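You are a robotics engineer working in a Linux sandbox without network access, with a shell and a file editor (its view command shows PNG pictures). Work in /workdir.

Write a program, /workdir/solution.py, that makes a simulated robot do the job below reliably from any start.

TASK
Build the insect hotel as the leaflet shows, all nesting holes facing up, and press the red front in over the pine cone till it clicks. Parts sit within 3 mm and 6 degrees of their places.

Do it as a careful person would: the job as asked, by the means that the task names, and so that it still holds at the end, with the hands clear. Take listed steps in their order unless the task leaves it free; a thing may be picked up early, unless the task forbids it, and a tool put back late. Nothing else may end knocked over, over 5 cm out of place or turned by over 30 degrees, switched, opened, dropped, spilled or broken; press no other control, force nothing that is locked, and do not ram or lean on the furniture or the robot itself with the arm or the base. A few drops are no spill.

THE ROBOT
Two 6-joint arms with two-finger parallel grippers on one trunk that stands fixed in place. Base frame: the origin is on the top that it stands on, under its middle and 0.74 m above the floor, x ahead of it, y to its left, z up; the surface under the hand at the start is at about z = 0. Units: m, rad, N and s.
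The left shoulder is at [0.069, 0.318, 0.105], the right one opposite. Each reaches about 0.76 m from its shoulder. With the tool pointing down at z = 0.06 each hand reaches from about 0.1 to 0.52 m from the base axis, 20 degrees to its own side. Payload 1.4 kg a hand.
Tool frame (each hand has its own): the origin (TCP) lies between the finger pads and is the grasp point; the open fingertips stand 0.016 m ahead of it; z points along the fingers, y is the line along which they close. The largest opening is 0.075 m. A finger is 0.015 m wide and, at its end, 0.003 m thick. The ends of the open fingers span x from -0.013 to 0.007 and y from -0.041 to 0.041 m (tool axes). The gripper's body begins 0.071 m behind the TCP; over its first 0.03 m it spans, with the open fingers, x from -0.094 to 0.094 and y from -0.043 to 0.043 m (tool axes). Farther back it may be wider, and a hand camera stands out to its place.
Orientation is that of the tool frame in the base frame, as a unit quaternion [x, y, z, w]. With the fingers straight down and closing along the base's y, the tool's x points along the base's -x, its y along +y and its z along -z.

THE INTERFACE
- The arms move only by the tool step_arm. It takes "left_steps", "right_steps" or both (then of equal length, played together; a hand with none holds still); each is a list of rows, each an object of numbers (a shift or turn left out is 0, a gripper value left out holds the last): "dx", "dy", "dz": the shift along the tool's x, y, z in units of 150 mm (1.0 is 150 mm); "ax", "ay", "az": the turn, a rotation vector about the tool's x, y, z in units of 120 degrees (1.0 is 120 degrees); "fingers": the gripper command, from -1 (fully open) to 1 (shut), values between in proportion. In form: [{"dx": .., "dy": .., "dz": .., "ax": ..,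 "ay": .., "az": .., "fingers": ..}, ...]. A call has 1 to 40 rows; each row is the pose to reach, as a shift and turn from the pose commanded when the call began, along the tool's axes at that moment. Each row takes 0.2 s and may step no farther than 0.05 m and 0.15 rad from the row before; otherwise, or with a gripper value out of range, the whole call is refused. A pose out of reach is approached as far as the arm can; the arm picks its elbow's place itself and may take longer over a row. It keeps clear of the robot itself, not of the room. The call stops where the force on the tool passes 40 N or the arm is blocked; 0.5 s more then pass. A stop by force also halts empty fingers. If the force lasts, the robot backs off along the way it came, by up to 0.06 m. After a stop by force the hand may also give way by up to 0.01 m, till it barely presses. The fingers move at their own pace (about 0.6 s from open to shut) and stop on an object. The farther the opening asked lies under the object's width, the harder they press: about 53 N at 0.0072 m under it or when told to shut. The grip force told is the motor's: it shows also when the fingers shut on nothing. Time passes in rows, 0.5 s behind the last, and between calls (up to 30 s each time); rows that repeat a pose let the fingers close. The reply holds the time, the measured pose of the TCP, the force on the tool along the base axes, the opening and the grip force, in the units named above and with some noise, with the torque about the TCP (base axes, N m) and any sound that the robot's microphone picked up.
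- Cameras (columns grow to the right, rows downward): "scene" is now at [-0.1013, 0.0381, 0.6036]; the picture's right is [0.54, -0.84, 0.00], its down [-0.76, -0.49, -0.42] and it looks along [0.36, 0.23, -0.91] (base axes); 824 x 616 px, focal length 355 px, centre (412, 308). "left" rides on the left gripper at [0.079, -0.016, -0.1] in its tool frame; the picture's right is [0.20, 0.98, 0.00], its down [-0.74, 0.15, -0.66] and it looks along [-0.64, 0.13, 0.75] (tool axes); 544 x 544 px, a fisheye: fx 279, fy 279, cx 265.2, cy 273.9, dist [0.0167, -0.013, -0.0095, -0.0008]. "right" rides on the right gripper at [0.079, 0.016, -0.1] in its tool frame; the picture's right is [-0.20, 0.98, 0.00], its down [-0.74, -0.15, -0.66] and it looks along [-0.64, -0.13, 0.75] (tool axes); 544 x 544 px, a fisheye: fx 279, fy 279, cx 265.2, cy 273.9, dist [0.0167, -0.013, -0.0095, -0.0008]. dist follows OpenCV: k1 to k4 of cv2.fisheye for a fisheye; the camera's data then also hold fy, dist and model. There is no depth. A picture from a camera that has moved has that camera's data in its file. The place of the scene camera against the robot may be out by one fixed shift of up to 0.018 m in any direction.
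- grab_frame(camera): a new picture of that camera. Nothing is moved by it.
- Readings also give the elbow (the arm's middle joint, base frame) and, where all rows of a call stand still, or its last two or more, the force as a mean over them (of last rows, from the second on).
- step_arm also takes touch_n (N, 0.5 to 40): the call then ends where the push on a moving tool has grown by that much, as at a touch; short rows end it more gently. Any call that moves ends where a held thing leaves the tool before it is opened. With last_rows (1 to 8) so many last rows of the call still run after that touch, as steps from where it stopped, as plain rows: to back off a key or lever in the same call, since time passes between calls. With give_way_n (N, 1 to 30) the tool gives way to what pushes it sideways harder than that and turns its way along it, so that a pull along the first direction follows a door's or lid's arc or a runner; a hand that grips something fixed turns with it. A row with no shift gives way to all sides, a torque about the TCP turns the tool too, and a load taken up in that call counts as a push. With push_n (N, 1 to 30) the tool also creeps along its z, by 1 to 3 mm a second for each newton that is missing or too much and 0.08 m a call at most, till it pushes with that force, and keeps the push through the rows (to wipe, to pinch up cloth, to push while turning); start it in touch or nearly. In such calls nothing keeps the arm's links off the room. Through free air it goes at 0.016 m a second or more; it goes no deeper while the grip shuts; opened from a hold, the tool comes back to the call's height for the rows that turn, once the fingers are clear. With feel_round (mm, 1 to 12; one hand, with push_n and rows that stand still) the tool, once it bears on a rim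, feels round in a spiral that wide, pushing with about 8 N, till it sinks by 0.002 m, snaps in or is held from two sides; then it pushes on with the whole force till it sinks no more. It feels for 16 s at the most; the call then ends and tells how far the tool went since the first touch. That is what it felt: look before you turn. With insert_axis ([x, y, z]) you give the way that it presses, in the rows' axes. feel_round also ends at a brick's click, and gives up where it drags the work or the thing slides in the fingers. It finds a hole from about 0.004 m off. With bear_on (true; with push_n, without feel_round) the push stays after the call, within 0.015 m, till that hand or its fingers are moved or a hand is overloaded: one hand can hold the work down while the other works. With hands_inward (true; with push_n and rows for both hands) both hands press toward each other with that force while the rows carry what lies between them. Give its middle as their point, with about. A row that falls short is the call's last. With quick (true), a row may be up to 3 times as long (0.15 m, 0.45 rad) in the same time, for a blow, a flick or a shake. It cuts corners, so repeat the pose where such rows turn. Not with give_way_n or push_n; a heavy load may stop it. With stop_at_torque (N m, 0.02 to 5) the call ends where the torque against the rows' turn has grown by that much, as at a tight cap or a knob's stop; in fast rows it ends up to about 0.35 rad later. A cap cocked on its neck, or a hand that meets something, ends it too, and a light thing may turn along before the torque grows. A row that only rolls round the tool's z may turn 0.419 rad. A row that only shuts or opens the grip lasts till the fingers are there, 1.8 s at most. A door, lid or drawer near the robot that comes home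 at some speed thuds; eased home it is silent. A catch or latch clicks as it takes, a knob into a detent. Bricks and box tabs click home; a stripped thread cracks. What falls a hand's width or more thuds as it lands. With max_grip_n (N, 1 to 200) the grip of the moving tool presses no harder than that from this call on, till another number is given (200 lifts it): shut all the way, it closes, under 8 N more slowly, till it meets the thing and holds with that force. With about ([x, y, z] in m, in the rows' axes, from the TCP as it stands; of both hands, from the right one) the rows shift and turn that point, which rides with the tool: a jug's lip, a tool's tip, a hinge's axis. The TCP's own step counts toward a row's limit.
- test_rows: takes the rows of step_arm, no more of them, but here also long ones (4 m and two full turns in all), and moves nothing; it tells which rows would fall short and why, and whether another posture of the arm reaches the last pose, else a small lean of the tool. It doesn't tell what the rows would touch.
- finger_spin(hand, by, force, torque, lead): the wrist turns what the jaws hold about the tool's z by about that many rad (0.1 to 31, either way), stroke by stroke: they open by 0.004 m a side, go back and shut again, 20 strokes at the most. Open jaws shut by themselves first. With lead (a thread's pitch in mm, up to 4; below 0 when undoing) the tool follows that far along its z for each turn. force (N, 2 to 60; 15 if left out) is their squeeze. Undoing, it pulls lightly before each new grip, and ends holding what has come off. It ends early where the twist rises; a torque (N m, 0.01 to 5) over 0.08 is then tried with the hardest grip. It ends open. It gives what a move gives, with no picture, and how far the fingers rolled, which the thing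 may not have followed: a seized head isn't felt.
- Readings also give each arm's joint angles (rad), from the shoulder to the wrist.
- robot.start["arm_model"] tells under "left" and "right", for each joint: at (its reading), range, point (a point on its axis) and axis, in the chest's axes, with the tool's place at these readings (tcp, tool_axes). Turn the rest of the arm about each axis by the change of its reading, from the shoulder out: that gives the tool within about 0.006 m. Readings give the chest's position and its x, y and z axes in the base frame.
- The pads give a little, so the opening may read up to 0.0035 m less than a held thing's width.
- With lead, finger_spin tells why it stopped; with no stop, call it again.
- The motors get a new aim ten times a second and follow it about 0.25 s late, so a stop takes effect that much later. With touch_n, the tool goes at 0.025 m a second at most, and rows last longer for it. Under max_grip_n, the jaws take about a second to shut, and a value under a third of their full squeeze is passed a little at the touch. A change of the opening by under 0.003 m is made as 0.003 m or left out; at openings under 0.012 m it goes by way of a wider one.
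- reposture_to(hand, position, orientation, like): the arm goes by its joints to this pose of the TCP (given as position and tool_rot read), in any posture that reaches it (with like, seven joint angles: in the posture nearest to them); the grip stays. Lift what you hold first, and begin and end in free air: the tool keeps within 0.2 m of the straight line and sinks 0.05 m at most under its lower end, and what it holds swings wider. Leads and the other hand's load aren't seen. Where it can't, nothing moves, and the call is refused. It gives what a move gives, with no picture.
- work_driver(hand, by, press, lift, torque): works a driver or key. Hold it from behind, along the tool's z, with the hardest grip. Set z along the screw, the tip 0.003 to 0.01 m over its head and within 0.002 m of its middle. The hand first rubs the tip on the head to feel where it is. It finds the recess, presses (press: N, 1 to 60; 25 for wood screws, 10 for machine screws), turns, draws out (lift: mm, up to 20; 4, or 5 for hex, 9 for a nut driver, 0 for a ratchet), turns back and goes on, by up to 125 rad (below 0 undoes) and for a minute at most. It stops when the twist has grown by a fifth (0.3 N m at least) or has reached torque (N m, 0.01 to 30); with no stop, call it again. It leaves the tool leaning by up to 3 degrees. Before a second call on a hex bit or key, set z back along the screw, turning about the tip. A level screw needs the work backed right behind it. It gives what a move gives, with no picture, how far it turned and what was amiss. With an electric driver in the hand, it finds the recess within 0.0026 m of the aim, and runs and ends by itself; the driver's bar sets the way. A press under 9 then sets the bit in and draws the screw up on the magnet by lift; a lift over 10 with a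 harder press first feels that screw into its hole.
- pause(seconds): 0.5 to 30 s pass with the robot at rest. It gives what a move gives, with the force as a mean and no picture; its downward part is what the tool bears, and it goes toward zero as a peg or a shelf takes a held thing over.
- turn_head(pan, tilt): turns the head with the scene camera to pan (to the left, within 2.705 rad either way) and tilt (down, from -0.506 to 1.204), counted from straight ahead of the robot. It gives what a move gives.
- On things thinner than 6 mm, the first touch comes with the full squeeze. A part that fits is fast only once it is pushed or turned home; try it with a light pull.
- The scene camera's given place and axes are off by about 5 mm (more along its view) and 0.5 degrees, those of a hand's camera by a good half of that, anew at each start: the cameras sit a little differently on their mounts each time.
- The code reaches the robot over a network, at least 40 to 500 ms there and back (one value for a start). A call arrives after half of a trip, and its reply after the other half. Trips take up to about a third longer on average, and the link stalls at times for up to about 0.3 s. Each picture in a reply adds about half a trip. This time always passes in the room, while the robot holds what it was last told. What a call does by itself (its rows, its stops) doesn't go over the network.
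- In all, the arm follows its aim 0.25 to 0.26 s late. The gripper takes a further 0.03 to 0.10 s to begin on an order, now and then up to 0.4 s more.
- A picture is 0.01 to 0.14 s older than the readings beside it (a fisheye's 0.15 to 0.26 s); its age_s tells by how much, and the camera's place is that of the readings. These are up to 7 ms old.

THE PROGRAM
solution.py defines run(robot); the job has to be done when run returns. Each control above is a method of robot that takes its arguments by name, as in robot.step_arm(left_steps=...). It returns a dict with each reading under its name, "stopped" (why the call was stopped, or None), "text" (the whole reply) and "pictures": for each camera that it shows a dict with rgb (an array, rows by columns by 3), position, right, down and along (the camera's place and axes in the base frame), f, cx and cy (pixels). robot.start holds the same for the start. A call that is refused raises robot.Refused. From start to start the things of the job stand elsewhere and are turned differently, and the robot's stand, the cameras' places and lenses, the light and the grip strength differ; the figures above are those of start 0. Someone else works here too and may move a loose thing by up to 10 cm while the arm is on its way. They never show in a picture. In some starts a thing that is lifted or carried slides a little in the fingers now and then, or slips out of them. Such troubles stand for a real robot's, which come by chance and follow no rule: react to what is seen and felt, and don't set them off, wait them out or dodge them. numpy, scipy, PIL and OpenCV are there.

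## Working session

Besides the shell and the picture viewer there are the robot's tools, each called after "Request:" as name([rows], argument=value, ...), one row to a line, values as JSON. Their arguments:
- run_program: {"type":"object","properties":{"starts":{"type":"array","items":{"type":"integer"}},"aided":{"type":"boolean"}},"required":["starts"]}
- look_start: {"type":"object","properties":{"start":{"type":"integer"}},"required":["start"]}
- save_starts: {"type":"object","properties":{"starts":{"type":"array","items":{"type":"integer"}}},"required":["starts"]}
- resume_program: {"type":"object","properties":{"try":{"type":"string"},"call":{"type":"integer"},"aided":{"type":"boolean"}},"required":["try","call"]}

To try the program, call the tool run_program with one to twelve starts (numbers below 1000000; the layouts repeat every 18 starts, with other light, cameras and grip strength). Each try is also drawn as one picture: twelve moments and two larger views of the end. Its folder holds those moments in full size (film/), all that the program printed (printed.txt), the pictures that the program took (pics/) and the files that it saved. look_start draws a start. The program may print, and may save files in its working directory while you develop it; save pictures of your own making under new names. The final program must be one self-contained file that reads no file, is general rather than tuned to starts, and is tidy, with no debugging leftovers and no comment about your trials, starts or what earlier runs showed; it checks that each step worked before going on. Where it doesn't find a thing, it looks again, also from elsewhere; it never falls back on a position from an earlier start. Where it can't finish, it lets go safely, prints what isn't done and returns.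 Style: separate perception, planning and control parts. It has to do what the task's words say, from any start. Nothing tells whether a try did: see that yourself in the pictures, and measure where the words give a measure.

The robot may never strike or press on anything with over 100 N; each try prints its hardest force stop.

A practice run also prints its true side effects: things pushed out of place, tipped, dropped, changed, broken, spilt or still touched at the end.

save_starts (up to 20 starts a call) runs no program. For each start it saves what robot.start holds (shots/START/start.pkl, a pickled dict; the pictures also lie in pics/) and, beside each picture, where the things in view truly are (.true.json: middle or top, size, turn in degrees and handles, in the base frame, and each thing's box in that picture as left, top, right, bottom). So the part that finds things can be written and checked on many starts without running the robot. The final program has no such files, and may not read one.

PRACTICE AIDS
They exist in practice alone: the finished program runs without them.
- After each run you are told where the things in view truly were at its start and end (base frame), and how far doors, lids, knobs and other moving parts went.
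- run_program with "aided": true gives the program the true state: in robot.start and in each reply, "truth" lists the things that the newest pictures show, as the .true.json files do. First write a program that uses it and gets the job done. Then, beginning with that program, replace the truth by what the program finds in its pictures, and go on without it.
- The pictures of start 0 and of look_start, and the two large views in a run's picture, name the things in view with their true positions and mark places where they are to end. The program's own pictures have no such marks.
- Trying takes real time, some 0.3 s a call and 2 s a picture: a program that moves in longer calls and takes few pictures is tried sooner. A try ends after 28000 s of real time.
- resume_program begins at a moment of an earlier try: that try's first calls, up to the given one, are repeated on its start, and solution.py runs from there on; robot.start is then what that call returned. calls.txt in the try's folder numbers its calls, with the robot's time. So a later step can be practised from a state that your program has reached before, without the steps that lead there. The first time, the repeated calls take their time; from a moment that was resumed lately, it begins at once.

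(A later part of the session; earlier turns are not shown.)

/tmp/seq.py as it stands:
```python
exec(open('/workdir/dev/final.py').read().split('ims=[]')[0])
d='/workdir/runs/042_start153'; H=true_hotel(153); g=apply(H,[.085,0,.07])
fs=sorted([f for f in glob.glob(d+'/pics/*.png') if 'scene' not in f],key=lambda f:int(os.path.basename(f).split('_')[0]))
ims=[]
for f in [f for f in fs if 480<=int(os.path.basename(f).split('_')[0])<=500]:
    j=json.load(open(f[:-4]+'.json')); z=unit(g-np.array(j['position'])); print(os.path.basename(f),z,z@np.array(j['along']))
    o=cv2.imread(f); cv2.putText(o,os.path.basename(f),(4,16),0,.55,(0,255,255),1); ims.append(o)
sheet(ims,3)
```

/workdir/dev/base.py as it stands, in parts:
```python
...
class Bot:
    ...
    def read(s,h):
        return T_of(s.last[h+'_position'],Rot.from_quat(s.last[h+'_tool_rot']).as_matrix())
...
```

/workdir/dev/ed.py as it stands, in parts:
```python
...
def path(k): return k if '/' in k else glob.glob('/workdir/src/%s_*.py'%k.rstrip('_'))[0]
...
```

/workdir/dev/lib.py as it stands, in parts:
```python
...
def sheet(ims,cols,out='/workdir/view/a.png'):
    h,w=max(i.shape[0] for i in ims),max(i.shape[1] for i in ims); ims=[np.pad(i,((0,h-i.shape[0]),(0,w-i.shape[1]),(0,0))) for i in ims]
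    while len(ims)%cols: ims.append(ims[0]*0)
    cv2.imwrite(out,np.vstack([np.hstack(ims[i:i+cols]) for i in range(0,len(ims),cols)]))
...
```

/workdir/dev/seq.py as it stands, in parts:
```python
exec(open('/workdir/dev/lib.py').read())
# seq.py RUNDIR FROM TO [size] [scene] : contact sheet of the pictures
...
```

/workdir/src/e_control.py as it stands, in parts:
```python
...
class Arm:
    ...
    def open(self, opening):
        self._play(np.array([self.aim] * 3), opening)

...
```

```bash
cd /workdir; for s in 170 171 172 173 174 175 176 177 178 179; do echo "$s: pause $(grep -a 'pause' runs/047_start$s/calls.txt | cut -d' ' -f1 | tr '\n' ' ') | repo $(grep -a 'reposture' runs/047_start$s/calls.txt | cut -d' ' -f1 | tr '\n' ' ')"; done; cut -d' ' -f4- runs/047_start17*/calls.txt | sort | uniq -c; cat dev/seq.py; python - <<'E'
exec(open('/workdir/dev/lib.py').read())
ims=[]
for s,f in ((171,'454_left'),(175,'417_left'),(175,'498_left'),(175,'504_left')):
    im=cv2.imread('runs/047_start%d/pics/%s.png'%(s,f)); im=(255*(im/255.)**.7).astype(np.uint8); cv2.putText(im,'%d %s'%(s,f),(4,16),0,.55,(0,255,255),1); ims.append(cv2.resize(im,(460,460)))
sheet(ims,4)
E
```

```text
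170: pause 322  | repo 4 6 323 401 
171: pause  | repo 4 6 246 
172: pause  | repo 4 6 418 
173: pause  | repo 4 6 
174: pause  | repo 4 6 
175: pause  | repo 4 6 
176: pause 473  | repo 4 6 474 
177: pause 163 258 645 664  | repo 4 6 164 259 366 646 665 
178: pause  | repo 4 6 
179: pause  | repo 4 6 
   1685 grab_frame
      6 pause
     30 reposture_to
   4114 step_arm
exec(open('/workdir/dev/lib.py').read())
# seq.py RUNDIR FROM TO [size] [scene] : contact sheet of the pictures
d='/workdir/runs/'+sys.argv[1]; a,b=int(sys.argv[2]),int(sys.argv[3]); S=int(sys.argv[4]) if len(sys.argv)>4 else 240
fs=sorted([f for f in glob.glob(d+'/pics/*.png') if a<=int(os.path.basename(f).split('_')[0])<=b and ('scene' not in f or len(sys.argv)>5)],key=lambda f:int(os.path.basename(f).split('_')[0]))
ims=[]
for f in fs:
    im=cv2.imread(f); im=im[:,104:720] if 'scene' in f else im[:440,52:492]
    o=cv2.resize(im,(S,S),interpolation=cv2.INTER_AREA); cv2.putText(o,os.path.basename(f)[:-4],(4,14),0,.5,(0,255,255),1); ims.append(o)
sheet(ims,min(len(ims),1920//S))
```

View /workdir/view/a.png

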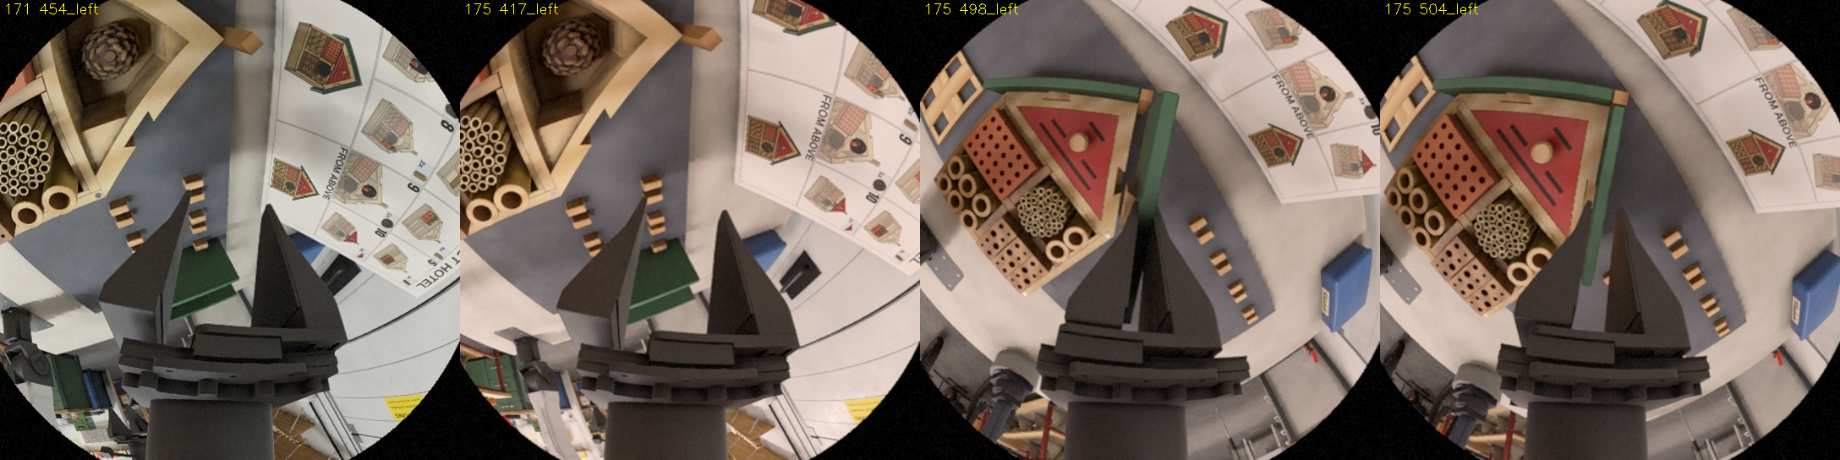

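```bash
cd /workdir; cat runs/047_start170/pics/582_left.json | cut -c1-500; echo; python - <<'E'
exec(open('/workdir/dev/lib.py').read())
ims=[]
for s,c in ((170,322),(176,473),(177,163),(177,258),(177,645),(177,664)):
    d='runs/047_start%d'%s; calls=[l.split() for l in open(d+'/calls.txt')]
    n=sum(1 for l in calls[:c] if l[-1]=='grab_frame')
    fs=sorted([f for f in glob.glob(d+'/pics/*.png') if not os.path.basename(f).startswith('000')],key=lambda f:int(os.path.basename(f).split('_')[0]))
    print(s,c,n,len(fs),sum(1 for l in calls if l[-1]=='grab_frame'))
    for f in fs[n-2:n+4]:
        im=cv2.imread(f); im=im[:,104:720] if 'scene' in f else im[:440,52:492]
        o=cv2.resize((255*(im/255.)**.75).astype(np.uint8),(300,300),interpolation=cv2.INTER_AREA); cv2.putText(o,'%d %s'%(s,os.path.basename(f)[:-4]),(4,14),0,.5,(0,255,255),1); ims.append(o)
sheet(ims,6)
E
```

```text
{"position": [0.3946, 0.1448, 0.2064], "right": [0.9315, 0.0421, 0.3614], "down": [-0.2727, -0.5767, 0.77], "along": [0.2408, -0.8158, -0.5257], "f": 279.0, "cx": 265.2, "cy": 273.9, "fy": 279.0, "dist": [0.0167, -0.013, -0.0095, -0.0008], "model": "fisheye", "age_s": 0.19}

170 322 100 179 179
176 473 138 152 152
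177 163 56 200 200
177 258 83 200 200
177 645 180 200 200
177 664 186 200 200
```

View /workdir/view/a.png

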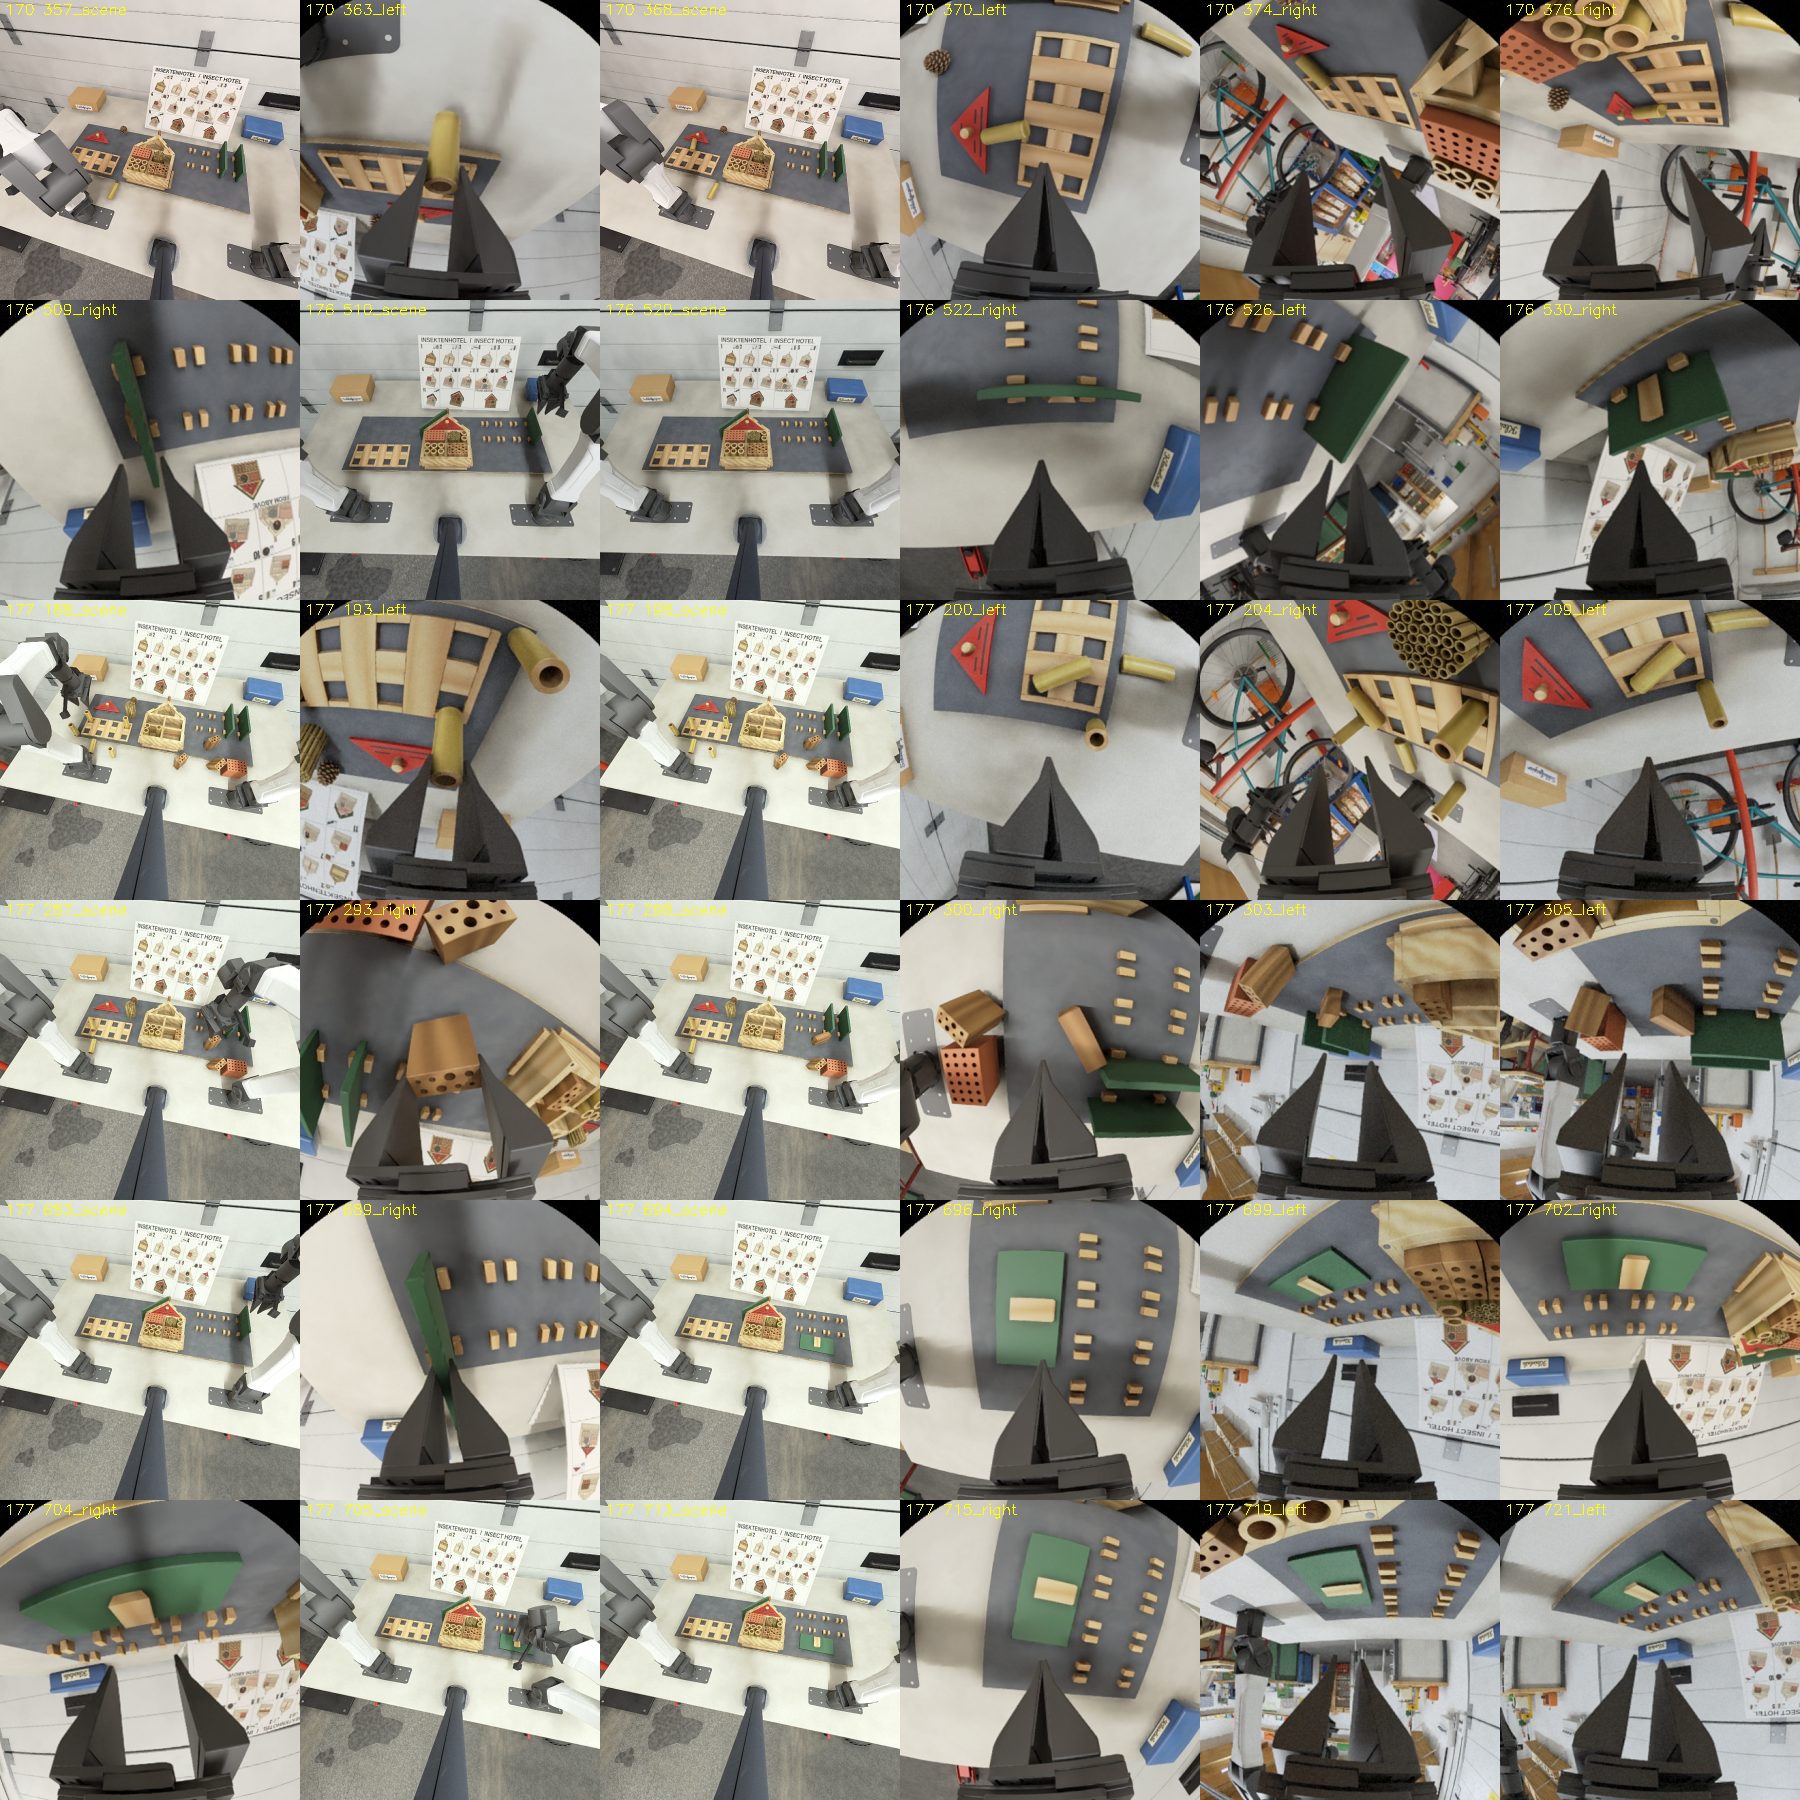

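```bash
cd /workdir; cmp solution.py bak/final_047.py && cmp solution.py runs/047_start170/solution.py && echo same; head -32 solution.py; grep -n "open(\|pickle\|truth\|# dev\|imwrite\|print(" solution.py | grep -v "arm.open\|def open"; grep -n "#" solution.py | grep -v "# ====" | head -20; awk 'length>120' solution.py | wc -l; wc -c runs/047_start17*/printed.txt | tail -1
```

```text
same
"""Builds the insect hotel of the leaflet with two arms.

The parts of this file: geometry and kinematics, the kit's shapes, perception,
planning, control and the job itself. Poses are 4 x 4 matrices in the base
frame, lengths are metres unless a comment says millimetres.
"""
import collections
import contextlib
import copy
import functools
import itertools

import cv2
import numpy as np
from scipy import ndimage
from scipy.spatial import ConvexHull
from scipy.spatial.transform import Rotation

# =============================================================================
# Geometry and kinematics
# =============================================================================

MM = 1e-3
DEG = np.pi / 180
HANDS = ("left", "right")


def make_pose(position=(0, 0, 0), rotation=None):
    pose = np.eye(4)
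    pose[:3, 3] = position
    if rotation is not None:
        pose[:3, :3] = rotation
2697:            print(f"Not sure that it sits in its place: a {thing.kind.name}.")
2700:        print(f"Stopped: {trouble}. Not put in: {', '.join(seat.kind.name for seat in seats) or 'nothing'}.")
20:# Geometry and kinematics
281:# The shapes of the gripper and of the kit, in millimetres
574:# Perception
1300:# Planning
1782:# Control
1936:# The job
0
0 total
```

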